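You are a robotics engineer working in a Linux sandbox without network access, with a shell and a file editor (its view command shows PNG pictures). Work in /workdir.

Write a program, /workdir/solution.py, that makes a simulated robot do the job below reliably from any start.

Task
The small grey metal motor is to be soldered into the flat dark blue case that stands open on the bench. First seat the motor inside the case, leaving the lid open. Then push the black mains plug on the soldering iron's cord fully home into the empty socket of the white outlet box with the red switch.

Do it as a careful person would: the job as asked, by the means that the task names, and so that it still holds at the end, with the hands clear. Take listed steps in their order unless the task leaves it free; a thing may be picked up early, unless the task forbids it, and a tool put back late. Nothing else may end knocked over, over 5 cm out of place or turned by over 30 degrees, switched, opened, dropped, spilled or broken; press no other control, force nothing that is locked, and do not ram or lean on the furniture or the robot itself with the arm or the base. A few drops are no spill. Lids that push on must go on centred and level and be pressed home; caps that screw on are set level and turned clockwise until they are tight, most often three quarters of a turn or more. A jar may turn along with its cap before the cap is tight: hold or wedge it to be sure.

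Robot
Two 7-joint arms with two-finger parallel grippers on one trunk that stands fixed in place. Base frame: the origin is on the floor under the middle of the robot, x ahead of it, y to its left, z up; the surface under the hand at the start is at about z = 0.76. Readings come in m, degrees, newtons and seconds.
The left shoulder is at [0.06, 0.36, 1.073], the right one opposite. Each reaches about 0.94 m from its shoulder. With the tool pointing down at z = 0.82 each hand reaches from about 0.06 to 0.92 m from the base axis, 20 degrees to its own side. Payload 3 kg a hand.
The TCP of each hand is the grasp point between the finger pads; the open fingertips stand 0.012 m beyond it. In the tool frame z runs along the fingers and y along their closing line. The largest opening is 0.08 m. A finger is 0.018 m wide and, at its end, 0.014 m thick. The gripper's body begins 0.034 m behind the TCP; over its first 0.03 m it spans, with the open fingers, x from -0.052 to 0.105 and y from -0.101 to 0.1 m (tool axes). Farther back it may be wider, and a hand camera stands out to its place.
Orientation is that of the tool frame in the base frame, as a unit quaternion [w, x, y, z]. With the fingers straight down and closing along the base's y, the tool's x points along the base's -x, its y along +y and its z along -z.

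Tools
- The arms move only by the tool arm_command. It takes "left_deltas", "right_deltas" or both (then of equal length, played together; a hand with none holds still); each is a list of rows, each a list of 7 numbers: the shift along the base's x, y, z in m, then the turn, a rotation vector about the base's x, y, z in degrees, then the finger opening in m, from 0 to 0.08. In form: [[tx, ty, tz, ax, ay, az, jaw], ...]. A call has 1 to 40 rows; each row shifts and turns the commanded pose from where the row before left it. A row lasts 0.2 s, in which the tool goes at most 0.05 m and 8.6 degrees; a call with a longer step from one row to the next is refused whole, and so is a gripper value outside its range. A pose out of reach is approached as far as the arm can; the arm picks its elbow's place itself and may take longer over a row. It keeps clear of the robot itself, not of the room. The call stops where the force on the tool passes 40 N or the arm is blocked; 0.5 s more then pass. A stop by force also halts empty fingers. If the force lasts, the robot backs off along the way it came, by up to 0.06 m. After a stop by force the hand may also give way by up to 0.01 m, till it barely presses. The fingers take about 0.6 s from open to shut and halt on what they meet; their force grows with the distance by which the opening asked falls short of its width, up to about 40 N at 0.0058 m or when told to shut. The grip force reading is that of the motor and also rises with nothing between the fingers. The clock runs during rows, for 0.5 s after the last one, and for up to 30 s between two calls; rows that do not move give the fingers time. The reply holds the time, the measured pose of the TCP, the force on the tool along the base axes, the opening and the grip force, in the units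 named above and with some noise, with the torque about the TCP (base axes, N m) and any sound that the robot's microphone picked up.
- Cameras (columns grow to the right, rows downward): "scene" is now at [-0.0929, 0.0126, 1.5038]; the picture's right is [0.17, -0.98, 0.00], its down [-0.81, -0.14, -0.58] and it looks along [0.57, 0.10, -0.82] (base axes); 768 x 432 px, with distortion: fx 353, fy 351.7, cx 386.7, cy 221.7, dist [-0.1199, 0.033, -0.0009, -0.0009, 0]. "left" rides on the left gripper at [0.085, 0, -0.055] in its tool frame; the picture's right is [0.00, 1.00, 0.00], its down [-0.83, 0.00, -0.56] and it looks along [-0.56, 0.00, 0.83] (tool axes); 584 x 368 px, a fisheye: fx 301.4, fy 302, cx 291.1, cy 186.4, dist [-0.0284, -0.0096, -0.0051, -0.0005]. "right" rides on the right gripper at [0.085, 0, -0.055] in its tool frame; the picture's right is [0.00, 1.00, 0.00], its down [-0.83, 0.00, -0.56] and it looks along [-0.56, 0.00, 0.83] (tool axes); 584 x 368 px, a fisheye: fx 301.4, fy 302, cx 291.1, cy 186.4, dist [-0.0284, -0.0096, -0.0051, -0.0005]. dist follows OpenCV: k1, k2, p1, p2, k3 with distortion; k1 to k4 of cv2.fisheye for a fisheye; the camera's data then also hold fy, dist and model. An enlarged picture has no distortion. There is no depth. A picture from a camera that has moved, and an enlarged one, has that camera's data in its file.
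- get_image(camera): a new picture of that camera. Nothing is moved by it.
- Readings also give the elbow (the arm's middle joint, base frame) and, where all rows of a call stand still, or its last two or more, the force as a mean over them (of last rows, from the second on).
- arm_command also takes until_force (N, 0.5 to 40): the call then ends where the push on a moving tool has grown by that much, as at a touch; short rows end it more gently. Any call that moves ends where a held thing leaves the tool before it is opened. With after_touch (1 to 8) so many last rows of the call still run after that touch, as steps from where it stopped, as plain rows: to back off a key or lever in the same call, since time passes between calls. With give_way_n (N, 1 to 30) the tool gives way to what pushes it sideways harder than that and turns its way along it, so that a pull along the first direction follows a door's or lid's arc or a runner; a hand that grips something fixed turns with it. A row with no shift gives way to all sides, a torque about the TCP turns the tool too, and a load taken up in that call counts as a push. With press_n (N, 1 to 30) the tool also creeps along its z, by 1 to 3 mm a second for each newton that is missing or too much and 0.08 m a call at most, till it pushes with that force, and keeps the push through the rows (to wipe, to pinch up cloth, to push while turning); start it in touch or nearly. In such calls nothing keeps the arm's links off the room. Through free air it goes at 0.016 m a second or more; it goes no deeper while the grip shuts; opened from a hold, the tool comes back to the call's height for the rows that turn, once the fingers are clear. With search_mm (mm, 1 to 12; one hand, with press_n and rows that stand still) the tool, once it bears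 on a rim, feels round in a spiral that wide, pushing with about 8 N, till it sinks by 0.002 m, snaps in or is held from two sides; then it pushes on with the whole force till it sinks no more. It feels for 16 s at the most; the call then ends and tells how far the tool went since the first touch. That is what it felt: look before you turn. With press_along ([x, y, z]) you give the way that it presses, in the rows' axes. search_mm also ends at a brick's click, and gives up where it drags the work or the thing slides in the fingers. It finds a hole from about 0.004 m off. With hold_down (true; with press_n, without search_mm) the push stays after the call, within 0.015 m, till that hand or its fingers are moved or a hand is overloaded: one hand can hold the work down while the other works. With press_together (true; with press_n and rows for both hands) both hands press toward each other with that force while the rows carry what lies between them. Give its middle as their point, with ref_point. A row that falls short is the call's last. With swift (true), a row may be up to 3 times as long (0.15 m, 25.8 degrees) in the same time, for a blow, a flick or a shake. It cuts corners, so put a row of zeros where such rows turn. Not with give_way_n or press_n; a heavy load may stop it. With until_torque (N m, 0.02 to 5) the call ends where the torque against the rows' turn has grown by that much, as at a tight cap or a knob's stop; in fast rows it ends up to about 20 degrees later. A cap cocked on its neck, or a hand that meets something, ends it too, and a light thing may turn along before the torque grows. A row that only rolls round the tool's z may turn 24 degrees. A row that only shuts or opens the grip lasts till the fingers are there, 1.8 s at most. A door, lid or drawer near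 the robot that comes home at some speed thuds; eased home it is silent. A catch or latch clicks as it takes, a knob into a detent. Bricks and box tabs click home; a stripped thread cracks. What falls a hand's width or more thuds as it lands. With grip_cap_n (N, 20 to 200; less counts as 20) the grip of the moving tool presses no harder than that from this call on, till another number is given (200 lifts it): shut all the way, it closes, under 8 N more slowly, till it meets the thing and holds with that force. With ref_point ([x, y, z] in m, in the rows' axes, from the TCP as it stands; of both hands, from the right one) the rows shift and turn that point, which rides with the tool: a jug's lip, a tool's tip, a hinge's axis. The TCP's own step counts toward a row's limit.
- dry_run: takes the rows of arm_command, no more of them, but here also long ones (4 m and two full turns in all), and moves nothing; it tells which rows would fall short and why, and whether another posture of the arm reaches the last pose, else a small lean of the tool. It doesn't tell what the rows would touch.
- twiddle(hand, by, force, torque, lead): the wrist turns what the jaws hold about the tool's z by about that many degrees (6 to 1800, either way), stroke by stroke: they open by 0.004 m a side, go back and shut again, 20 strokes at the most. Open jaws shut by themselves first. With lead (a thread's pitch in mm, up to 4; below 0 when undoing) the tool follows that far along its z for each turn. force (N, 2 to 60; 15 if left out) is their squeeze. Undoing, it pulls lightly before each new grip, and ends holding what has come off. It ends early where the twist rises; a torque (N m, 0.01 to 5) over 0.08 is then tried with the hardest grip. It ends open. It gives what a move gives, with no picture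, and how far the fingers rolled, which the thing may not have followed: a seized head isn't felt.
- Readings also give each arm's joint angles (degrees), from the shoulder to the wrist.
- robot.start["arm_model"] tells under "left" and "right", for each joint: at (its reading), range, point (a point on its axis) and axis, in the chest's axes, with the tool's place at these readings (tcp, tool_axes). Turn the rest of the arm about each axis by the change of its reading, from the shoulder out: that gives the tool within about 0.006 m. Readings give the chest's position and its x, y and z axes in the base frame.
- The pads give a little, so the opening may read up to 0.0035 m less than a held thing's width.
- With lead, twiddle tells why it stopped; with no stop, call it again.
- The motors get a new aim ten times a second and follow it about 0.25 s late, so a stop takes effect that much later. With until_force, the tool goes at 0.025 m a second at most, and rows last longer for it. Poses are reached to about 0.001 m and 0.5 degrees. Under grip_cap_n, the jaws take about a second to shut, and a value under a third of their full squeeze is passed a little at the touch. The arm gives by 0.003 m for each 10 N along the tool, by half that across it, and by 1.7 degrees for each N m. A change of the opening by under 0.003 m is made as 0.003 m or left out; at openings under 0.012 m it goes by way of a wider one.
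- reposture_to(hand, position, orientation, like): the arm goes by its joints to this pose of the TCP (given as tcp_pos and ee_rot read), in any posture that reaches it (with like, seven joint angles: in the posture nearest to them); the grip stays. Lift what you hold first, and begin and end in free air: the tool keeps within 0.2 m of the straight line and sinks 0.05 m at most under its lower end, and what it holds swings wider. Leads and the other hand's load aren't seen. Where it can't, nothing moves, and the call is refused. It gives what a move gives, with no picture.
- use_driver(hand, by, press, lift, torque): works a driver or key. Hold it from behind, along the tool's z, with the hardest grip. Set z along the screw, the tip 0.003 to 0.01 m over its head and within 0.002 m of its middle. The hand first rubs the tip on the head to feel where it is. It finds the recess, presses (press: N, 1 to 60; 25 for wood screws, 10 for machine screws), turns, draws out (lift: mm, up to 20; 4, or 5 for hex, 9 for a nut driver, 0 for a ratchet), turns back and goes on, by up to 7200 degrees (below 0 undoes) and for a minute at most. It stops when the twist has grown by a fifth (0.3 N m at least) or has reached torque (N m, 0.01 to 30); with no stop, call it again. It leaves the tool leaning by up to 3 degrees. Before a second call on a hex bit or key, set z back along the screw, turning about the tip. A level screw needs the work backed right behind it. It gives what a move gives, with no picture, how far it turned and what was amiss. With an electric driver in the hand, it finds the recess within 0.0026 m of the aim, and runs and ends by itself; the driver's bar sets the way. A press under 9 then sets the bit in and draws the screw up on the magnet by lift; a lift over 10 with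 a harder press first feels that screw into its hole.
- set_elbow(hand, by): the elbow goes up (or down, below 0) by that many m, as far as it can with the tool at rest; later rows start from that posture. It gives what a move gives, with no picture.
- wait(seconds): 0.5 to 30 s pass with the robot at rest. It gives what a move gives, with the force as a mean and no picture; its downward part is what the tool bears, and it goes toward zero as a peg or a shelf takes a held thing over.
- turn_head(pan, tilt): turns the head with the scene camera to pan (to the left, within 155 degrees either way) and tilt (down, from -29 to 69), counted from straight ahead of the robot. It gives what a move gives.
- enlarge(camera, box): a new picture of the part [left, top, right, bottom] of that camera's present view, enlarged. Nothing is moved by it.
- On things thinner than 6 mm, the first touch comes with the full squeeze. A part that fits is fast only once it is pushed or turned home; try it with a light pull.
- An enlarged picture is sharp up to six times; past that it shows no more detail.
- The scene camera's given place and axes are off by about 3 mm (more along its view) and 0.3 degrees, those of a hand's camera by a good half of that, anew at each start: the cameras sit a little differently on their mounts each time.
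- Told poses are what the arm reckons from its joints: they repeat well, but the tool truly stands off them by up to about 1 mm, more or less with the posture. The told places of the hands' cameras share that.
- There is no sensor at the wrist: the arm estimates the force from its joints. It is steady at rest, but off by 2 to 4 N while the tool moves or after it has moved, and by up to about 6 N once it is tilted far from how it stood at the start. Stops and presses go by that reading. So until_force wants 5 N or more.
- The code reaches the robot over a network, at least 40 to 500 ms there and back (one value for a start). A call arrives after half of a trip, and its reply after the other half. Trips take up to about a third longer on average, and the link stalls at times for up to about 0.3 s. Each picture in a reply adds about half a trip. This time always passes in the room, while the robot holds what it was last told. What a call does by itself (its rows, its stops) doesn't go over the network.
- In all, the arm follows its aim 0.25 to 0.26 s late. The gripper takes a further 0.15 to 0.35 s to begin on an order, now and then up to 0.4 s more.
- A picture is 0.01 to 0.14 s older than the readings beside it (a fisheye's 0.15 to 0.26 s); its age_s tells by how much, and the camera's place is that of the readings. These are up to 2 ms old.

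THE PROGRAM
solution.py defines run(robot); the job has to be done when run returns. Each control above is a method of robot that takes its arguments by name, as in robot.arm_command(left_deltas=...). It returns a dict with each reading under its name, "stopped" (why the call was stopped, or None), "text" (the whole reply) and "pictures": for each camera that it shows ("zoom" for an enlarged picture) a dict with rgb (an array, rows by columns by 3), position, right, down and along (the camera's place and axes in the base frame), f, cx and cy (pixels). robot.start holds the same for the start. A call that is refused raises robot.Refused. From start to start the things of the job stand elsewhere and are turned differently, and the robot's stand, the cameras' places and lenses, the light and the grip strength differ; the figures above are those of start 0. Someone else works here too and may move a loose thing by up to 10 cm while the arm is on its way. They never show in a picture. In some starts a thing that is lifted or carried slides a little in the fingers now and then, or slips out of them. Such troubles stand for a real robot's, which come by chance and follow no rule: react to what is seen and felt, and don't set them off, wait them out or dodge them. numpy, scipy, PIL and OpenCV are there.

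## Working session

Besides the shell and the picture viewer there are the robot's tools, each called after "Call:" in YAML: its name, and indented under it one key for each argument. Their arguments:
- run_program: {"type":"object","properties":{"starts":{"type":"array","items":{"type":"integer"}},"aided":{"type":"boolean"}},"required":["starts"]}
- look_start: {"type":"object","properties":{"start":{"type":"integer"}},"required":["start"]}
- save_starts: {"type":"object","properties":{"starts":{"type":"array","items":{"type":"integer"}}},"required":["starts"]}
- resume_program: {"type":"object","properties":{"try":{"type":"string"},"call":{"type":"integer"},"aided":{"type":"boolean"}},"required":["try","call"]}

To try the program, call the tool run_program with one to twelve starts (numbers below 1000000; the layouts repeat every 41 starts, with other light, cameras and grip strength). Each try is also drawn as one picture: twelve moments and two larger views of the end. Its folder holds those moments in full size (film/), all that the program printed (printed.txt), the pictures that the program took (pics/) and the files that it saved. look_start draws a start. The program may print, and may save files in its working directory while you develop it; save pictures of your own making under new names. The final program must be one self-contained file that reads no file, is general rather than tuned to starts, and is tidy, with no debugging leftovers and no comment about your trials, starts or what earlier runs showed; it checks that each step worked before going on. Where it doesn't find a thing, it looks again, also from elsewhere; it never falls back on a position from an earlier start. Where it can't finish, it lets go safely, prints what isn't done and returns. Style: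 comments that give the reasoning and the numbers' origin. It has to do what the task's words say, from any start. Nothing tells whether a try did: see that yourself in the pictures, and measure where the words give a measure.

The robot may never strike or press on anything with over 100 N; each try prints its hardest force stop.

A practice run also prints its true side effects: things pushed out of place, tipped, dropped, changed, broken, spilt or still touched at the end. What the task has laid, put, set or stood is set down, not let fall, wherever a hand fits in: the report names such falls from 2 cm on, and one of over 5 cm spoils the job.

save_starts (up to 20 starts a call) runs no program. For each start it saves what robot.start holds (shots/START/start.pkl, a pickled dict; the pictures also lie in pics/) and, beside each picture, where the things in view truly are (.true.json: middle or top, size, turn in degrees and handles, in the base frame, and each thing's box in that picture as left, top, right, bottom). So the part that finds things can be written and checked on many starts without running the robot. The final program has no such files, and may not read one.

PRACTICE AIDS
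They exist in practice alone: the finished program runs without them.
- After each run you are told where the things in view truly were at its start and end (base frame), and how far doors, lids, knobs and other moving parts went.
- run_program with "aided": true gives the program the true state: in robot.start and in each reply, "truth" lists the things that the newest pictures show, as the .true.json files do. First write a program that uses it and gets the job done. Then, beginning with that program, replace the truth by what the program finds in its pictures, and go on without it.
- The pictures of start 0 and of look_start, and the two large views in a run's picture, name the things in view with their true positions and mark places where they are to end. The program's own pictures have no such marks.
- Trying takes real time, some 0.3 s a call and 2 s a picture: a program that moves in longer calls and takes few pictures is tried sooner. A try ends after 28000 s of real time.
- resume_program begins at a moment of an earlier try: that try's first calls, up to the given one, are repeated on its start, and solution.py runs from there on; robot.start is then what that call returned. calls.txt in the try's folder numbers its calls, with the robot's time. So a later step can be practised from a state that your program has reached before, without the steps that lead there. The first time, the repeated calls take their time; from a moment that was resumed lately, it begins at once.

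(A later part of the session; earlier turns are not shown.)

View /workdir/runs/070_start179/film.png

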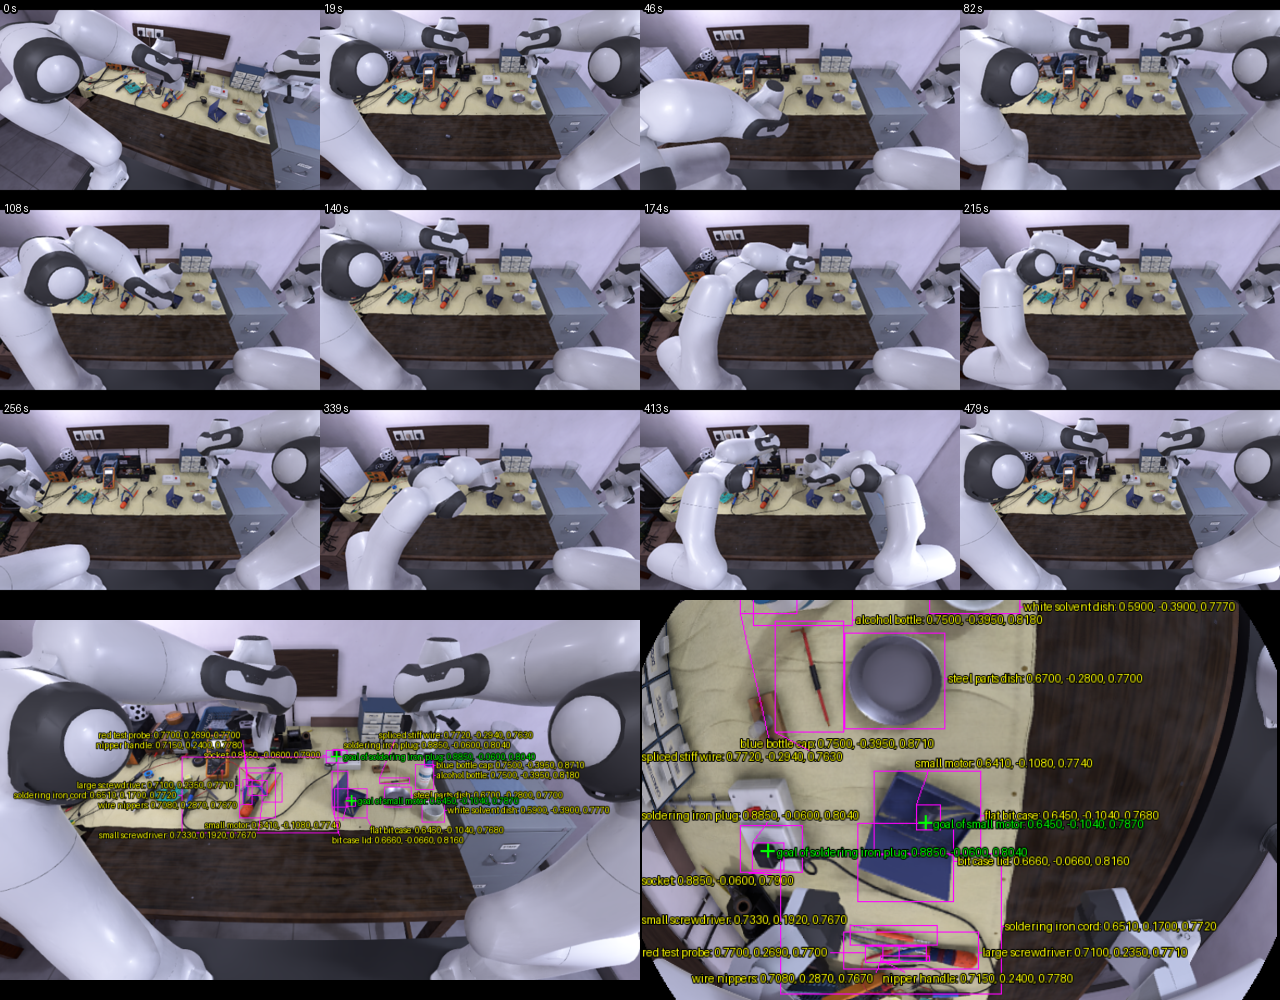

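View /workdir/runs/070_start153/film.png

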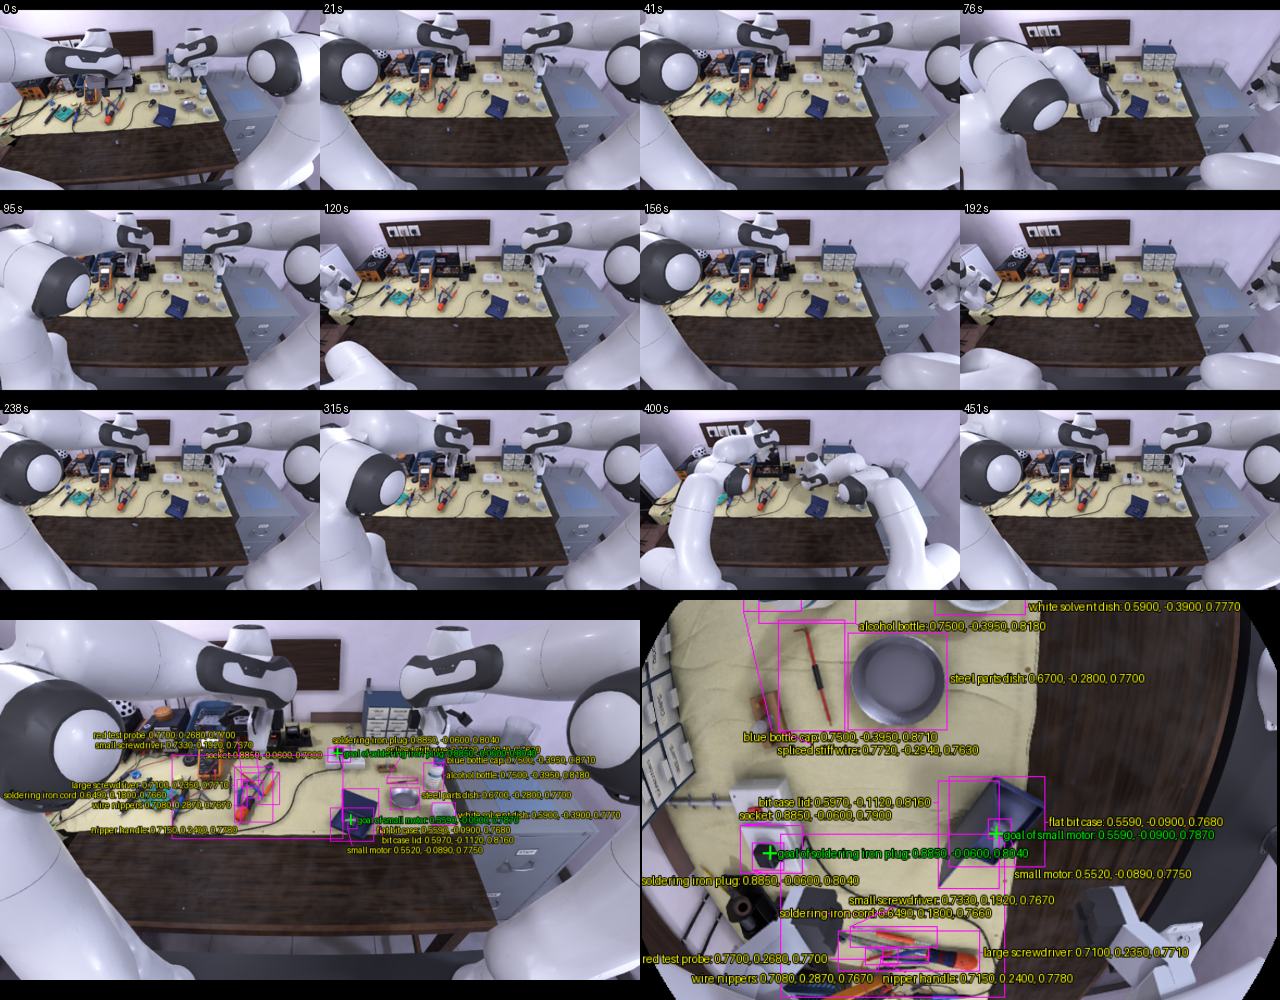

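Call:
run_program:
  starts: [156,158,160,161,162,163,164,165,166,167]

```text
start 156: the program ran to its end; ended at 162 s after 115 calls; force stops 0; side effects: none; picture: runs/071_start156/film.png
truly, at the start (base frame, m): small motor middle [0.469, 0.28, 0.77], turned 29.0 degrees; flat bit case middle [0.56, -0.038, 0.768], turned -169.0 degrees; soldering iron plug middle [0.595, 0.181, 0.781], turned 105.0 degrees; socket middle [0.885, 0.04, 0.79], turned -90.0 degrees; soldering iron cord middle [0.596, 0.306, 0.765]; large screwdriver middle [0.71, 0.335, 0.771], turned -15.0 degrees; blue bottle cap middle [0.75, -0.295, 0.871], turned -90.0 degrees; bit case lid middle [0.603, -0.03, 0.816], turned to 95.0 degrees (shut 0.0, open 95.0); white solvent dish middle [0.59, -0.29, 0.777], turned -90.0 degrees; nipper handle middle [0.715, 0.34, 0.778], turned to 29.8 degrees (shut 0.0, open 30.0); steel parts dish middle [0.67, -0.18, 0.77], turned -90.0 degrees; wire nippers middle [0.708, 0.387, 0.767], turned 5.0 degrees; alcohol bottle middle [0.75, -0.295, 0.818], turned -90.0 degrees; small screwdriver middle [0.733, 0.292, 0.767], turned -18.0 degrees; spliced stiff wire middle [0.772, -0.194, 0.763], turned -82.0 degrees; red test probe middle [0.77, 0.368, 0.77], turned -137.0 degrees
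truly, at the end (base frame, m): small motor middle [0.56, -0.039, 0.775], turned 11.0 degrees; flat bit case middle [0.56, -0.038, 0.768], turned -169.0 degrees; soldering iron plug middle [0.885, 0.04, 0.804], turned -90.0 degrees; socket middle [0.885, 0.04, 0.79], turned -90.0 degrees; blue bottle cap middle [0.75, -0.295, 0.871], turned -90.0 degrees; bit case lid middle [0.603, -0.03, 0.816], turned to 95.0 degrees (shut 0.0, open 95.0); soldering iron cord middle [0.636, 0.268, 0.774]; steel parts dish middle [0.67, -0.18, 0.77], turned -90.0 degrees; large screwdriver middle [0.71, 0.335, 0.771], turned -15.0 degrees; white solvent dish middle [0.59, -0.29, 0.777], turned -90.0 degrees; nipper handle middle [0.716, 0.34, 0.778], turned to 29.8 degrees (shut 0.0, open 30.0); alcohol bottle middle [0.75, -0.295, 0.818], turned -90.0 degrees; small screwdriver middle [0.733, 0.292, 0.767], turned -18.0 degrees; wire nippers middle [0.708, 0.387, 0.767], turned 5.0 degrees; spliced stiff wire middle [0.772, -0.194, 0.763], turned -82.0 degrees; red test probe middle [0.77, 0.368, 0.77], turned -138.0 degrees
truly, parts that move: bit case lid turns from 0 (shut) to 95 (open) degrees: 95 at the start, 95 to 95 on the way, 95 at the end; nipper handle turns from 0 (shut) to 30 (open) degrees: 29.8 at the start, 29.8 to 29.8 on the way, 29.8 at the end; tweezer leaf turns from 0 (shut) to 3 (open) degrees: 3.2 at the start, 3.2 to 3.2 on the way, 3.2 at the end; iron temperature wheel turns from -125 (shut) to 125 (open) degrees: 25 at the start, 25 to 25 on the way, 25 at the end; bench outlet switch turns from -12 (shut) to 12 (open) degrees: -12 at the start, -12 to -12 on the way, -12 at the end; stand solder reel turns from -720 (shut) to 720 (open) degrees: 0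 at the start, 0 to 0 on the way, 0 at the end; cells drawer slides from 0 (shut) to 105 (open) mm: 0 at the start, 0 to 0 on the way, 0 at the end; salvage drawer slides from 0 (shut) to 105 (open) mm: 0 at the start, 0 to 0 on the way, 0 at the end
Done.

start 158: the program ran to its end; ended at 360 s after 240 calls; force stops 0; side effects: none; picture: runs/071_start158/film.png
truly, at the start (base frame, m): small motor middle [0.359, -0.09, 0.77], turned -82.0 degrees; flat bit case middle [0.726, -0.086, 0.768], turned 19.0 degrees; soldering iron plug middle [0.758, 0.048, 0.781], turned -90.0 degrees; socket middle [0.885, -0.01, 0.79], turned -90.0 degrees; large screwdriver middle [0.71, 0.285, 0.771], turned -15.0 degrees; nipper handle middle [0.715, 0.29, 0.778], turned to 29.8 degrees (shut 0.0, open 30.0); soldering iron cord middle [0.607, 0.239, 0.764]; wire nippers middle [0.708, 0.337, 0.767], turned 5.0 degrees; small screwdriver middle [0.733, 0.242, 0.767], turned -18.0 degrees; red test probe middle [0.77, 0.319, 0.77], turned -137.0 degrees; white solvent dish middle [0.59, -0.34, 0.777], turned -90.0 degrees; red meter plug middle [0.78, 0.442, 0.793], turned -87.0 degrees; black test probe middle [0.759, 0.389, 0.766], turned 10.0 degrees; old toothbrush middle [0.793, 0.304, 0.767], turned -37.0 degrees; black meter plug middle [0.78, 0.46, 0.793], turned -87.0 degrees; multimeter dial middle [0.82, 0.471, 0.824], turned to -60.0 degrees (shut -150.0, open 150.0)
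truly, at the end (base frame, m): small motor middle [0.744, -0.082, 0.775], turned 19.0 degrees; flat bit case middle [0.726, -0.086, 0.768], turned 19.0 degrees; soldering iron plug middle [0.885, -0.01, 0.804], turned -90.0 degrees; socket middle [0.885, -0.01, 0.79], turned -90.0 degrees; blue bottle cap middle [0.75, -0.345, 0.871], turned -90.0 degrees; bit case lid middle [0.684, -0.1, 0.816], turned to 95.0 degrees (shut 0.0, open 95.0); soldering iron cord middle [0.649, 0.219, 0.767]; steel parts dish middle [0.67, -0.23, 0.77], turned -90.0 degrees; large screwdriver middle [0.71, 0.285, 0.771], turned -15.0 degrees; white solvent dish middle [0.59, -0.34, 0.777], turned -90.0 degrees; nipper handle middle [0.715, 0.29, 0.778], turned to 29.8 degrees (shut 0.0, open 30.0); alcohol bottle middle [0.75, -0.345, 0.818], turned -90.0 degrees; small screwdriver middle [0.733, 0.242, 0.767], turned -18.0 degrees; wire nippers middle [0.708, 0.337, 0.767], turned 5.0 degrees; spliced stiff wire middle [0.772, -0.244, 0.763], turned -82.0 degrees; red test probe middle [0.77, 0.319, 0.77], turned -137.0 degrees
truly, parts that move: nipper handle turns from 0 (shut) to 30 (open) degrees: 29.8 at the start, 29.8 to 29.8 on the way, 29.8 at the end; multimeter dial turns from -150 (shut) to 150 (open) degrees: -60 at the start, -60 to -60 on the way, -60 at the end; tweezer leaf turns from 0 (shut) to 3 (open) degrees: 3.2 at the start, 3.2 to 3.2 on the way, 3.2 at the end; iron temperature wheel turns from -125 (shut) to 125 (open) degrees: 25 at the start, 25 to 25 on the way, 25 at the end; bit case lid turns from 0 (shut) to 95 (open) degrees: 95 at the start, 95 to 95 on the way, 95 at the end; bench outlet switch turns from -12 (shut) to 12 (open) degrees: -12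 at the start, -12 to -12 on the way, -12 at the end; cells drawer slides from 0 (shut) to 105 (open) mm: 0 at the start, 0 to 0 on the way, 0 at the end; stand solder reel turns from -720 (shut) to 720 (open) degrees: 0 at the start, 0 to 0 on the way, 0 at the end
Setback: the motor isn't where it was
Setback: stopped in row 8 (right hand): the held thing left the tool; the commanded pose is now the measured one
Done.

start 160: the program ran to its end; ended at 172 s after 125 calls; force stops 0; side effects: none; picture: runs/071_start160/film.png
truly, at the start (base frame, m): small motor middle [0.451, -0.091, 0.77], turned -55.0 degrees; flat bit case middle [0.547, 0.013, 0.768], turned -161.0 degrees; soldering iron plug middle [0.755, 0.15, 0.781], turned 26.0 degrees; socket middle [0.885, 0.04, 0.79], turned -90.0 degrees; blue bottle cap middle [0.75, -0.295, 0.871], turned -90.0 degrees; soldering iron cord middle [0.613, 0.29, 0.765]; steel parts dish middle [0.67, -0.18, 0.77], turned -90.0 degrees; large screwdriver middle [0.71, 0.335, 0.771], turned -15.0 degrees; white solvent dish middle [0.59, -0.29, 0.777], turned -90.0 degrees; nipper handle middle [0.715, 0.34, 0.778], turned to 29.8 degrees (shut 0.0, open 30.0); bit case lid middle [0.589, 0.027, 0.816], turned to 95.0 degrees (shut 0.0, open 95.0); small screwdriver middle [0.733, 0.292, 0.767], turned -18.0 degrees; alcohol bottle middle [0.75, -0.295, 0.818], turned -90.0 degrees; spliced stiff wire middle [0.772, -0.194, 0.763], turned -82.0 degrees; wire nippers middle [0.708, 0.387, 0.767], turned 5.0 degrees; red test probe middle [0.77, 0.368, 0.77], turned -137.0 degrees
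truly, at the end (base frame, m): small motor middle [0.548, 0.013, 0.774], turned 19.0 degrees; flat bit case middle [0.547, 0.013, 0.768], turned -161.0 degrees; soldering iron plug middle [0.885, 0.04, 0.804], turned -90.0 degrees; socket middle [0.885, 0.04, 0.79], turned -90.0 degrees; blue bottle cap middle [0.75, -0.295, 0.871], turned -90.0 degrees; soldering iron cord middle [0.618, 0.276, 0.769]; steel parts dish middle [0.67, -0.18, 0.77], turned -90.0 degrees; large screwdriver middle [0.71, 0.335, 0.771], turned -15.0 degrees; white solvent dish middle [0.59, -0.29, 0.777], turned -90.0 degrees; bit case lid middle [0.589, 0.027, 0.816], turned to 95.0 degrees (shut 0.0, open 95.0); nipper handle middle [0.715, 0.34, 0.778], turned to 29.8 degrees (shut 0.0, open 30.0); alcohol bottle middle [0.75, -0.295, 0.818], turned -90.0 degrees; small screwdriver middle [0.733, 0.292, 0.767], turned -18.0 degrees; spliced stiff wire middle [0.772, -0.194, 0.763], turned -82.0 degrees; wire nippers middle [0.708, 0.387, 0.767], turned 5.0 degrees; red test probe middle [0.77, 0.368, 0.77], turned -137.0 degrees
truly, parts that move: nipper handle turns from 0 (shut) to 30 (open) degrees: 29.8 at the start, 29.8 to 29.8 on the way, 29.8 at the end; bit case lid turns from 0 (shut) to 95 (open) degrees: 95 at the start, 95 to 95 on the way, 95 at the end; iron temperature wheel turns from -125 (shut) to 125 (open) degrees: 25 at the start, 25 to 25 on the way, 25 at the end; tweezer leaf turns from 0 (shut) to 3 (open) degrees: 3.2 at the start, 3.2 to 3.2 on the way, 3.2 at the end; bench outlet switch turns from -12 (shut) to 12 (open) degrees: -12 at the start, -12 to -12 on the way, -12 at the end; stand solder reel turns from -720 (shut) to 720 (open) degrees: 0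 at the start, 0 to 0 on the way, 0 at the end; salvage drawer slides from 0 (shut) to 105 (open) mm: 0 at the start, 0 to 0 on the way, 0 at the end; sleeves drawer slides from 0 (shut) to 105 (open) mm: 0 at the start, 0 to 0 on the way, 0 at the end
Done.

start 161: the program ran to its end; ended at 168 s after 115 calls; force stops 0; side effects: none; picture: runs/071_start161/film.png
truly, at the start (base frame, m): small motor middle [0.289, 0.108, 0.77], turned -179.0 degrees; flat bit case middle [0.698, 0.028, 0.768], turned -41.0 degrees; soldering iron plug middle [0.644, 0.136, 0.781], turned 136.0 degrees; socket middle [0.885, 0.09, 0.79], turned -90.0 degrees; large screwdriver middle [0.71, 0.385, 0.771], turned -15.0 degrees; soldering iron cord middle [0.606, 0.355, 0.765]; nipper handle middle [0.716, 0.39, 0.778], turned to 29.8 degrees (shut 0.0, open 30.0); small screwdriver middle [0.733, 0.342, 0.767], turned -18.0 degrees; wire nippers middle [0.708, 0.437, 0.767], turned 5.0 degrees; white solvent dish middle [0.59, -0.24, 0.777], turned -90.0 degrees; blue bottle cap middle [0.75, -0.245, 0.871], turned -90.0 degrees; red test probe middle [0.77, 0.418, 0.77], turned -137.0 degrees; steel parts dish middle [0.67, -0.13, 0.77], turned -90.0 degrees; black test probe middle [0.759, 0.489, 0.766], turned 10.0 degrees; old toothbrush middle [0.793, 0.404, 0.767], turned -37.0 degrees; alcohol bottle middle [0.75, -0.245, 0.818], turned -90.0 degrees
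truly, at the end (base frame, m): small motor middle [0.705, 0.024, 0.775], turned -41.0 degrees; flat bit case middle [0.698, 0.028, 0.768], turned -41.0 degrees; soldering iron plug middle [0.885, 0.09, 0.804], turned -90.0 degrees; socket middle [0.885, 0.09, 0.79], turned -90.0 degrees; blue bottle cap middle [0.75, -0.245, 0.871], turned -90.0 degrees; soldering iron cord middle [0.626, 0.309, 0.772]; steel parts dish middle [0.67, -0.13, 0.77], turned -90.0 degrees; large screwdriver middle [0.71, 0.385, 0.771], turned -15.0 degrees; bit case lid middle [0.665, 0.057, 0.816], turned to 95.0 degrees (shut 0.0, open 95.0); white solvent dish middle [0.59, -0.24, 0.777], turned -90.0 degrees; nipper handle middle [0.716, 0.39, 0.778], turned to 29.8 degrees (shut 0.0, open 30.0); alcohol bottle middle [0.75, -0.245, 0.818], turned -90.0 degrees; small screwdriver middle [0.733, 0.342, 0.767], turned -18.0 degrees; spliced stiff wire middle [0.772, -0.144, 0.763], turned -82.0 degrees; wire nippers middle [0.708, 0.437, 0.767], turned 5.0 degrees; red test probe middle [0.77, 0.418, 0.77], turned -137.0 degrees
truly, parts that move: nipper handle turns from 0 (shut) to 30 (open) degrees: 29.8 at the start, 29.8 to 29.8 on the way, 29.8 at the end; tweezer leaf turns from 0 (shut) to 3 (open) degrees: 3.2 at the start, 3.2 to 3.2 on the way, 3.2 at the end; iron temperature wheel turns from -125 (shut) to 125 (open) degrees: 25 at the start, 25 to 25 on the way, 25 at the end; bit case lid turns from 0 (shut) to 95 (open) degrees: 95 at the start, 95 to 95 on the way, 95 at the end; bench outlet switch turns from -12 (shut) to 12 (open) degrees: -12 at the start, -12 to -12 on the way, -12 at the end; cells drawer slides from 0 (shut) to 105 (open) mm: 0 at the start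, 0 to 0 on the way, 0 at the end; capacitors drawer slides from 0 (shut) to 105 (open) mm: 0 at the start, 0 to 0 on the way, 0 at the end; stand solder reel turns from -720 (shut) to 720 (open) degrees: 0 at the start, 0 to 0 on the way, 0 at the end
Done.

start 162: the program ran to its end; ended at 206 s after 123 calls; force stops 0; side effects: none; picture: runs/071_start162/film.png
truly, at the start (base frame, m): small motor middle [0.335, 0.128, 0.77], turned -130.0 degrees; flat bit case middle [0.742, -0.064, 0.768], turned 95.0 degrees; soldering iron plug middle [0.662, 0.072, 0.781], turned -122.0 degrees; socket middle [0.885, -0.01, 0.79], turned -90.0 degrees; blue bottle cap middle [0.75, -0.345, 0.871], turned -90.0 degrees; soldering iron cord middle [0.587, 0.246, 0.764]; bit case lid middle [0.746, -0.108, 0.816], turned to 95.0 degrees (shut 0.0, open 95.0); large screwdriver middle [0.71, 0.285, 0.771], turned -15.0 degrees; steel parts dish middle [0.67, -0.23, 0.77], turned -90.0 degrees; alcohol bottle middle [0.75, -0.345, 0.818], turned -90.0 degrees; spliced stiff wire middle [0.772, -0.244, 0.763], turned -82.0 degrees; nipper handle middle [0.715, 0.29, 0.778], turned to 29.8 degrees (shut 0.0, open 30.0); white solvent dish middle [0.59, -0.34, 0.777], turned -90.0 degrees; small screwdriver middle [0.733, 0.242, 0.767], turned -18.0 degrees; test lamp middle [0.84, -0.195, 0.784], turned -85.0 degrees; wire nippers middle [0.708, 0.337, 0.767], turned 5.0 degrees
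truly, at the end (base frame, m): small motor middle [0.744, -0.067, 0.775], turned -85.0 degrees; flat bit case middle [0.742, -0.064, 0.768], turned 95.0 degrees; soldering iron plug middle [0.885, -0.01, 0.804], turned -90.0 degrees; socket middle [0.885, -0.01, 0.79], turned -90.0 degrees; blue bottle cap middle [0.75, -0.345, 0.871], turned -90.0 degrees; soldering iron cord middle [0.648, 0.227, 0.771]; steel parts dish middle [0.67, -0.23, 0.77], turned -90.0 degrees; large screwdriver middle [0.71, 0.285, 0.771], turned -15.0 degrees; bit case lid middle [0.746, -0.108, 0.816], turned to 95.0 degrees (shut 0.0, open 95.0); white solvent dish middle [0.59, -0.34, 0.777], turned -90.0 degrees; nipper handle middle [0.715, 0.29, 0.778], turned to 29.8 degrees (shut 0.0, open 30.0); alcohol bottle middle [0.75, -0.345, 0.818], turned -90.0 degrees; small screwdriver middle [0.733, 0.242, 0.767], turned -18.0 degrees; spliced stiff wire middle [0.772, -0.244, 0.763], turned -82.0 degrees; wire nippers middle [0.708, 0.337, 0.767], turned 5.0 degrees; red test probe middle [0.77, 0.318, 0.77], turned -137.0 degrees
truly, parts that move: bit case lid turns from 0 (shut) to 95 (open) degrees: 95 at the start, 95 to 95 on the way, 95 at the end; nipper handle turns from 0 (shut) to 30 (open) degrees: 29.8 at the start, 29.8 to 29.8 on the way, 29.8 at the end; bench outlet switch turns from -12 (shut) to 12 (open) degrees: -12 at the start, -12 to -12 on the way, -12 at the end; iron temperature wheel turns from -125 (shut) to 125 (open) degrees: 25 at the start, 25 to 25 on the way, 25 at the end; tweezer leaf turns from 0 (shut) to 3 (open) degrees: 3.2 at the start, 3.2 to 3.2 on the way, 3.2 at the end; stand solder reel turns from -720 (shut) to 720 (open) degrees: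 0 at the start, 0 to 0 on the way, 0 at the end; parts box lid turns from 0 (shut) to 110 (open) degrees: 91 at the start, 91 to 91 on the way, 91 at the end
Done.

start 163: the program ran to its end; ended at 175 s after 123 calls; force stops 0; side effects: none; picture: runs/071_start163/film.png
truly, at the start (base frame, m): small motor middle [0.491, 0.177, 0.77], turned 6.0 degrees; flat bit case middle [0.541, -0.075, 0.768], turned 161.0 degrees; soldering iron plug middle [0.718, -0.033, 0.781], turned -58.0 degrees; socket middle [0.885, 0.04, 0.79], turned -90.0 degrees; white solvent dish middle [0.59, -0.29, 0.777], turned -90.0 degrees; bit case lid middle [0.583, -0.089, 0.816], turned to 95.0 degrees (shut 0.0, open 95.0); blue bottle cap middle [0.75, -0.295, 0.871], turned -90.0 degrees; steel parts dish middle [0.67, -0.18, 0.77], turned -90.0 degrees; alcohol bottle middle [0.75, -0.295, 0.818], turned -90.0 degrees; soldering iron cord middle [0.586, 0.256, 0.765]; large screwdriver middle [0.71, 0.335, 0.771], turned -15.0 degrees; spliced stiff wire middle [0.772, -0.194, 0.763], turned -82.0 degrees; nipper handle middle [0.715, 0.34, 0.778], turned to 29.8 degrees (shut 0.0, open 30.0); small screwdriver middle [0.733, 0.292, 0.767], turned -18.0 degrees; wire nippers middle [0.708, 0.387, 0.767], turned 5.0 degrees; test lamp middle [0.84, -0.145, 0.784], turned -85.0 degrees
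truly, at the end (base frame, m): small motor middle [0.544, -0.068, 0.775], turned -17.0 degrees; flat bit case middle [0.541, -0.075, 0.768], turned 161.0 degrees; soldering iron plug middle [0.885, 0.04, 0.804], turned -90.0 degrees; socket middle [0.885, 0.04, 0.79], turned -90.0 degrees; bit case lid middle [0.583, -0.089, 0.816], turned to 95.0 degrees (shut 0.0, open 95.0); blue bottle cap middle [0.75, -0.295, 0.871], turned -90.0 degrees; soldering iron cord middle [0.621, 0.276, 0.772]; steel parts dish middle [0.67, -0.18, 0.77], turned -90.0 degrees; large screwdriver middle [0.71, 0.335, 0.771], turned -15.0 degrees; white solvent dish middle [0.59, -0.29, 0.777], turned -90.0 degrees; nipper handle middle [0.715, 0.34, 0.778], turned to 29.8 degrees (shut 0.0, open 30.0); alcohol bottle middle [0.75, -0.295, 0.818], turned -90.0 degrees; small screwdriver middle [0.733, 0.292, 0.767], turned -18.0 degrees; spliced stiff wire middle [0.772, -0.194, 0.763], turned -82.0 degrees; wire nippers middle [0.708, 0.387, 0.767], turned 5.0 degrees; red test probe middle [0.77, 0.368, 0.77], turned -137.0 degrees
truly, parts that move: bit case lid turns from 0 (shut) to 95 (open) degrees: 95 at the start, 95 to 95 on the way, 95 at the end; nipper handle turns from 0 (shut) to 30 (open) degrees: 29.8 at the start, 29.8 to 29.8 on the way, 29.8 at the end; tweezer leaf turns from 0 (shut) to 3 (open) degrees: 3.2 at the start, 3.2 to 3.2 on the way, 3.2 at the end; bench outlet switch turns from -12 (shut) to 12 (open) degrees: -12 at the start, -12 to -12 on the way, -12 at the end; stand solder reel turns from -720 (shut) to 720 (open) degrees: 0 at the start, 0 to 0 on the way, 0 at the end; cells drawer slides from 0 (shut) to 105 (open) mm: 0 at the start, 0 to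 0 on the way, 0 at the end; salvage drawer slides from 0 (shut) to 105 (open) mm: 0 at the start, 0 to 0 on the way, 0 at the end; sleeves drawer slides from 0 (shut) to 105 (open) mm: 0 at the start, 0 to 0 on the way, 0 at the end
Done.

start 164: the program ran to its end; ended at 254 s after 194 calls; force stops 0; side effects: none; picture: runs/071_start164/film.png
truly, at the start (base frame, m): small motor middle [0.346, -0.038, 0.77], turned 52.0 degrees; flat bit case middle [0.641, 0.039, 0.768], turned -93.0 degrees; soldering iron plug middle [0.57, 0.124, 0.781], turned 40.0 degrees; socket middle [0.885, 0.04, 0.79], turned -90.0 degrees; soldering iron cord middle [0.589, 0.292, 0.765]; large screwdriver middle [0.71, 0.335, 0.771], turned -15.0 degrees; bit case lid middle [0.643, 0.083, 0.816], turned to 95.0 degrees (shut 0.0, open 95.0); nipper handle middle [0.715, 0.34, 0.778], turned to 29.8 degrees (shut 0.0, open 30.0); small screwdriver middle [0.733, 0.292, 0.767], turned -18.0 degrees; wire nippers middle [0.708, 0.387, 0.767], turned 5.0 degrees; red test probe middle [0.77, 0.368, 0.77], turned -137.0 degrees; blue bottle cap middle [0.75, -0.295, 0.871], turned -90.0 degrees; old toothbrush middle [0.793, 0.354, 0.767], turned -37.0 degrees; black test probe middle [0.759, 0.439, 0.766], turned 10.0 degrees; white solvent dish middle [0.59, -0.29, 0.777], turned -90.0 degrees; red meter plug middle [0.781, 0.492, 0.793], turned -87.0 degrees
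truly, at the end (base frame, m): small motor middle [0.644, 0.039, 0.775], turned 87.0 degrees; flat bit case middle [0.641, 0.039, 0.768], turned -93.0 degrees; soldering iron plug middle [0.885, 0.04, 0.804], turned -90.0 degrees; socket middle [0.885, 0.04, 0.79], turned -90.0 degrees; blue bottle cap middle [0.75, -0.295, 0.871], turned -90.0 degrees; soldering iron cord middle [0.634, 0.273, 0.77]; bit case lid middle [0.643, 0.083, 0.816], turned to 95.0 degrees (shut 0.0, open 95.0); steel parts dish middle [0.67, -0.18, 0.77], turned -90.0 degrees; large screwdriver middle [0.71, 0.335, 0.771], turned -15.0 degrees; white solvent dish middle [0.59, -0.29, 0.777], turned -90.0 degrees; nipper handle middle [0.715, 0.34, 0.778], turned to 29.8 degrees (shut 0.0, open 30.0); alcohol bottle middle [0.75, -0.295, 0.818], turned -90.0 degrees; small screwdriver middle [0.733, 0.292, 0.767], turned -18.0 degrees; spliced stiff wire middle [0.772, -0.194, 0.763], turned -82.0 degrees; wire nippers middle [0.708, 0.387, 0.767], turned 5.0 degrees; red test probe middle [0.77, 0.368, 0.77], turned -137.0 degrees
truly, parts that move: bit case lid turns from 0 (shut) to 95 (open) degrees: 95 at the start, 95 to 95 on the way, 95 at the end; nipper handle turns from 0 (shut) to 30 (open) degrees: 29.8 at the start, 29.8 to 29.8 on the way, 29.8 at the end; iron temperature wheel turns from -125 (shut) to 125 (open) degrees: 25 at the start, 25 to 25 on the way, 25 at the end; bench outlet switch turns from -12 (shut) to 12 (open) degrees: -12 at the start, -12 to -12 on the way, -12 at the end; tweezer leaf turns from 0 (shut) to 3 (open) degrees: 3.2 at the start, 3.2 to 3.2 on the way, 3.2 at the end; stand solder reel turns from -720 (shut) to 720 (open) degrees: 0 at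 the start, 0 to 0 on the way, 0 at the end; cells drawer slides from 0 (shut) to 105 (open) mm: 0 at the start, 0 to 0 on the way, 0 at the end; salvage drawer slides from 0 (shut) to 105 (open) mm: 0 at the start, 0 to 0 on the way, 0 at the end
Setback: stopped in row 5 (left hand): the held thing left the tool; the commanded pose is now the measured one
Done.

start 165: the program ran to its end; ended at 394 s after 279 calls; force stops 0; side effects: none; picture: runs/071_start165/film.png
truly, at the start (base frame, m): small motor middle [0.337, 0.071, 0.77], turned 11.0 degrees; flat bit case middle [0.607, 0.088, 0.768], turned -162.0 degrees; soldering iron plug middle [0.696, 0.156, 0.781], turned -80.0 degrees; socket middle [0.885, 0.04, 0.79], turned -90.0 degrees; large screwdriver middle [0.71, 0.335, 0.771], turned -15.0 degrees; soldering iron cord middle [0.593, 0.296, 0.764]; nipper handle middle [0.715, 0.34, 0.778], turned to 29.8 degrees (shut 0.0, open 30.0); bit case lid middle [0.649, 0.102, 0.816], turned to 95.0 degrees (shut 0.0, open 95.0); small screwdriver middle [0.733, 0.292, 0.767], turned -18.0 degrees; wire nippers middle [0.708, 0.387, 0.767], turned 5.0 degrees; steel parts dish middle [0.67, -0.18, 0.77], turned -90.0 degrees; red test probe middle [0.77, 0.368, 0.77], turned -137.0 degrees; white solvent dish middle [0.59, -0.29, 0.777], turned -90.0 degrees; black test probe middle [0.759, 0.439, 0.766], turned 10.0 degrees; old toothbrush middle [0.793, 0.354, 0.767], turned -37.0 degrees; red meter plug middle [0.781, 0.492, 0.793], turned -87.0 degrees
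truly, at the end (base frame, m): small motor middle [0.602, 0.083, 0.775], turned -162.0 degrees; flat bit case middle [0.607, 0.088, 0.768], turned -162.0 degrees; soldering iron plug middle [0.885, 0.04, 0.804], turned -90.0 degrees; socket middle [0.885, 0.04, 0.79], turned -90.0 degrees; blue bottle cap middle [0.75, -0.295, 0.871], turned -90.0 degrees; bit case lid middle [0.649, 0.102, 0.816], turned to 95.0 degrees (shut 0.0, open 95.0); soldering iron cord middle [0.644, 0.266, 0.767]; steel parts dish middle [0.67, -0.18, 0.77], turned -90.0 degrees; large screwdriver middle [0.71, 0.335, 0.771], turned -15.0 degrees; white solvent dish middle [0.59, -0.29, 0.777], turned -90.0 degrees; nipper handle middle [0.716, 0.34, 0.778], turned to 29.8 degrees (shut 0.0, open 30.0); alcohol bottle middle [0.75, -0.295, 0.818], turned -90.0 degrees; small screwdriver middle [0.733, 0.292, 0.767], turned -18.0 degrees; wire nippers middle [0.708, 0.387, 0.767], turned 5.0 degrees; spliced stiff wire middle [0.772, -0.194, 0.763], turned -82.0 degrees; red test probe middle [0.77, 0.368, 0.77], turned -138.0 degrees
truly, parts that move: nipper handle turns from 0 (shut) to 30 (open) degrees: 29.8 at the start, 29.8 to 29.8 on the way, 29.8 at the end; bit case lid turns from 0 (shut) to 95 (open) degrees: 95 at the start, 95 to 95 on the way, 95 at the end; iron temperature wheel turns from -125 (shut) to 125 (open) degrees: 25 at the start, 25 to 25 on the way, 25 at the end; tweezer leaf turns from 0 (shut) to 3 (open) degrees: 3.2 at the start, 3.2 to 3.2 on the way, 3.2 at the end; bench outlet switch turns from -12 (shut) to 12 (open) degrees: -12 at the start, -12 to -12 on the way, -12 at the end; stand solder reel turns from -720 (shut) to 720 (open) degrees: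 0 at the start, 0 to 0 on the way, 0 at the end; salvage drawer slides from 0 (shut) to 105 (open) mm: 0 at the start, 0 to 0 on the way, 0 at the end; cells drawer slides from 0 (shut) to 105 (open) mm: 0 at the start, 0 to 0 on the way, 0 at the end
Setback: the motor isn't where it was
Setback: stopped in row 4 (left hand): the held thing left the tool; the commanded pose is now the measured one
Setback: stopped in row 5 (left hand): the held thing left the tool; the commanded pose is now the measured one
Setback: stopped in row 6 (left hand): the held thing left the tool; the commanded pose is now the measured one
Setback: stopped in row 5 (left hand): the held thing left the tool; the commanded pose is now the measured one
Done.

start 166: the program ran to its end; ended at 161 s after 114 calls; force stops 0; side effects: none; picture: runs/071_start166/film.png
truly, at the start (base frame, m): small motor middle [0.378, 0.122, 0.77], turned -92.0 degrees; flat bit case middle [0.601, -0.035, 0.768], turned -5.0 degrees; soldering iron plug middle [0.752, 0.159, 0.781], turned 14.0 degrees; socket middle [0.885, 0.04, 0.79], turned -90.0 degrees; blue bottle cap middle [0.75, -0.295, 0.871], turned -90.0 degrees; bit case lid middle [0.557, -0.031, 0.816], turned to 95.0 degrees (shut 0.0, open 95.0); large screwdriver middle [0.71, 0.335, 0.771], turned -15.0 degrees; soldering iron cord middle [0.612, 0.29, 0.765]; steel parts dish middle [0.67, -0.18, 0.77], turned -90.0 degrees; white solvent dish middle [0.59, -0.29, 0.777], turned -90.0 degrees; nipper handle middle [0.715, 0.34, 0.778], turned to 29.8 degrees (shut 0.0, open 30.0); alcohol bottle middle [0.75, -0.295, 0.818], turned -90.0 degrees; wire nippers middle [0.708, 0.387, 0.767], turned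 5.0 degrees; small screwdriver middle [0.733, 0.292, 0.767], turned -18.0 degrees; spliced stiff wire middle [0.772, -0.194, 0.763], turned -82.0 degrees; red test probe middle [0.77, 0.368, 0.77], turned -137.0 degrees
truly, at the end (base frame, m): small motor middle [0.602, -0.033, 0.775], turned 175.0 degrees; flat bit case middle [0.601, -0.035, 0.768], turned -5.0 degrees; soldering iron plug middle [0.885, 0.04, 0.804], turned -90.0 degrees; socket middle [0.885, 0.04, 0.79], turned -90.0 degrees; blue bottle cap middle [0.75, -0.295, 0.871], turned -90.0 degrees; bit case lid middle [0.557, -0.031, 0.816], turned to 95.0 degrees (shut 0.0, open 95.0); soldering iron cord middle [0.62, 0.272, 0.769]; steel parts dish middle [0.67, -0.18, 0.77], turned -90.0 degrees; large screwdriver middle [0.71, 0.335, 0.771], turned -15.0 degrees; white solvent dish middle [0.59, -0.29, 0.777], turned -90.0 degrees; alcohol bottle middle [0.75, -0.295, 0.818], turned -90.0 degrees; nipper handle middle [0.715, 0.34, 0.778], turned to 29.8 degrees (shut 0.0, open 30.0); small screwdriver middle [0.733, 0.292, 0.767], turned -18.0 degrees; spliced stiff wire middle [0.772, -0.194, 0.763], turned -82.0 degrees; wire nippers middle [0.708, 0.387, 0.767], turned 5.0 degrees; red test probe middle [0.77, 0.368, 0.77], turned -137.0 degrees
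truly, parts that move: bit case lid turns from 0 (shut) to 95 (open) degrees: 95 at the start, 95 to 95 on the way, 95 at the end; nipper handle turns from 0 (shut) to 30 (open) degrees: 29.8 at the start, 29.8 to 29.8 on the way, 29.8 at the end; tweezer leaf turns from 0 (shut) to 3 (open) degrees: 3.2 at the start, 3.2 to 3.2 on the way, 3.2 at the end; iron temperature wheel turns from -125 (shut) to 125 (open) degrees: 25 at the start, 25 to 25 on the way, 25 at the end; bench outlet switch turns from -12 (shut) to 12 (open) degrees: -12 at the start, -12 to -12 on the way, -12 at the end; stand solder reel turns from -720 (shut) to 720 (open) degrees: 0 at the start, 0 to 0 on the way, 0 at the end; salvage drawer slides from 0 (shut) to 105 (open) mm: 0 at the start, 0 to 0 on the way, 0 at the end; sleeves drawer slides from 0 (shut) to 105 (open) mm: 0 at the start, 0 to 0 on the way, 0 at the end
Done.

start 167: the program ran to its end; ended at 168 s after 114 calls; force stops 0; side effects: none; picture: runs/071_start167/film.png
truly, at the start (base frame, m): small motor middle [0.41, -0.085, 0.77], turned 134.0 degrees; flat bit case middle [0.543, 0.12, 0.768], turned -107.0 degrees; soldering iron plug middle [0.68, 0.006, 0.781], turned -123.0 degrees; socket middle [0.885, 0.04, 0.79], turned -90.0 degrees; blue bottle cap middle [0.75, -0.295, 0.871], turned -90.0 degrees; bit case lid middle [0.556, 0.162, 0.816], turned to 95.0 degrees (shut 0.0, open 95.0); alcohol bottle middle [0.75, -0.295, 0.818], turned -90.0 degrees; steel parts dish middle [0.67, -0.18, 0.77], turned -90.0 degrees; soldering iron cord middle [0.594, 0.283, 0.765]; white solvent dish middle [0.59, -0.29, 0.777], turned -90.0 degrees; spliced stiff wire middle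 [0.772, -0.194, 0.763], turned -82.0 degrees; large screwdriver middle [0.71, 0.335, 0.771], turned -15.0 degrees; test lamp middle [0.84, -0.145, 0.784], turned -85.0 degrees; nipper handle middle [0.715, 0.34, 0.778], turned to 29.8 degrees (shut 0.0, open 30.0); wire nippers middle [0.708, 0.387, 0.767], turned 5.0 degrees; small screwdriver middle [0.733, 0.292, 0.767], turned -18.0 degrees
truly, at the end (base frame, m): small motor middle [0.542, 0.123, 0.775], turned 73.0 degrees; flat bit case middle [0.543, 0.12, 0.768], turned -107.0 degrees; soldering iron plug middle [0.885, 0.04, 0.804], turned -90.0 degrees; socket middle [0.885, 0.04, 0.79], turned -90.0 degrees; bit case lid middle [0.556, 0.162, 0.816], turned to 95.0 degrees (shut 0.0, open 95.0); blue bottle cap middle [0.75, -0.295, 0.871], turned -90.0 degrees; soldering iron cord middle [0.625, 0.288, 0.767]; steel parts dish middle [0.67, -0.18, 0.77], turned -90.0 degrees; large screwdriver middle [0.71, 0.335, 0.771], turned -15.0 degrees; white solvent dish middle [0.59, -0.29, 0.777], turned -90.0 degrees; alcohol bottle middle [0.75, -0.295, 0.818], turned -90.0 degrees; nipper handle middle [0.715, 0.34, 0.778], turned to 29.8 degrees (shut 0.0, open 30.0); small screwdriver middle [0.733, 0.292, 0.767], turned -18.0 degrees; spliced stiff wire middle [0.772, -0.194, 0.763], turned -82.0 degrees; wire nippers middle [0.708, 0.387, 0.767], turned 5.0 degrees; red test probe middle [0.77, 0.368, 0.77], turned -137.0 degrees
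truly, parts that move: bit case lid turns from 0 (shut) to 95 (open) degrees: 95 at the start, 95 to 95 on the way, 95 at the end; nipper handle turns from 0 (shut) to 30 (open) degrees: 29.8 at the start, 29.8 to 29.8 on the way, 29.8 at the end; bench outlet switch turns from -12 (shut) to 12 (open) degrees: -12 at the start, -12 to -12 on the way, -12 at the end; stand solder reel turns from -720 (shut) to 720 (open) degrees: 0 at the start, 0 to 0 on the way, 0 at the end; salvage drawer slides from 0 (shut) to 105 (open) mm: 0 at the start, 0 to 0 on the way, 0 at the end; cells drawer slides from 0 (shut) to 105 (open) mm: 0 at the start, 0 to 0 on the way, 0 at the end; resistors drawer slides from 0 (shut) to 105 (open) mm: 0 at the start, 0 to 0 on the way, 0 at the end; fuses drawer slides from 0 (shut) to 105 (open) mm: 0 at the start, 0 to 0 on the way, 0 at the end
Done.
```

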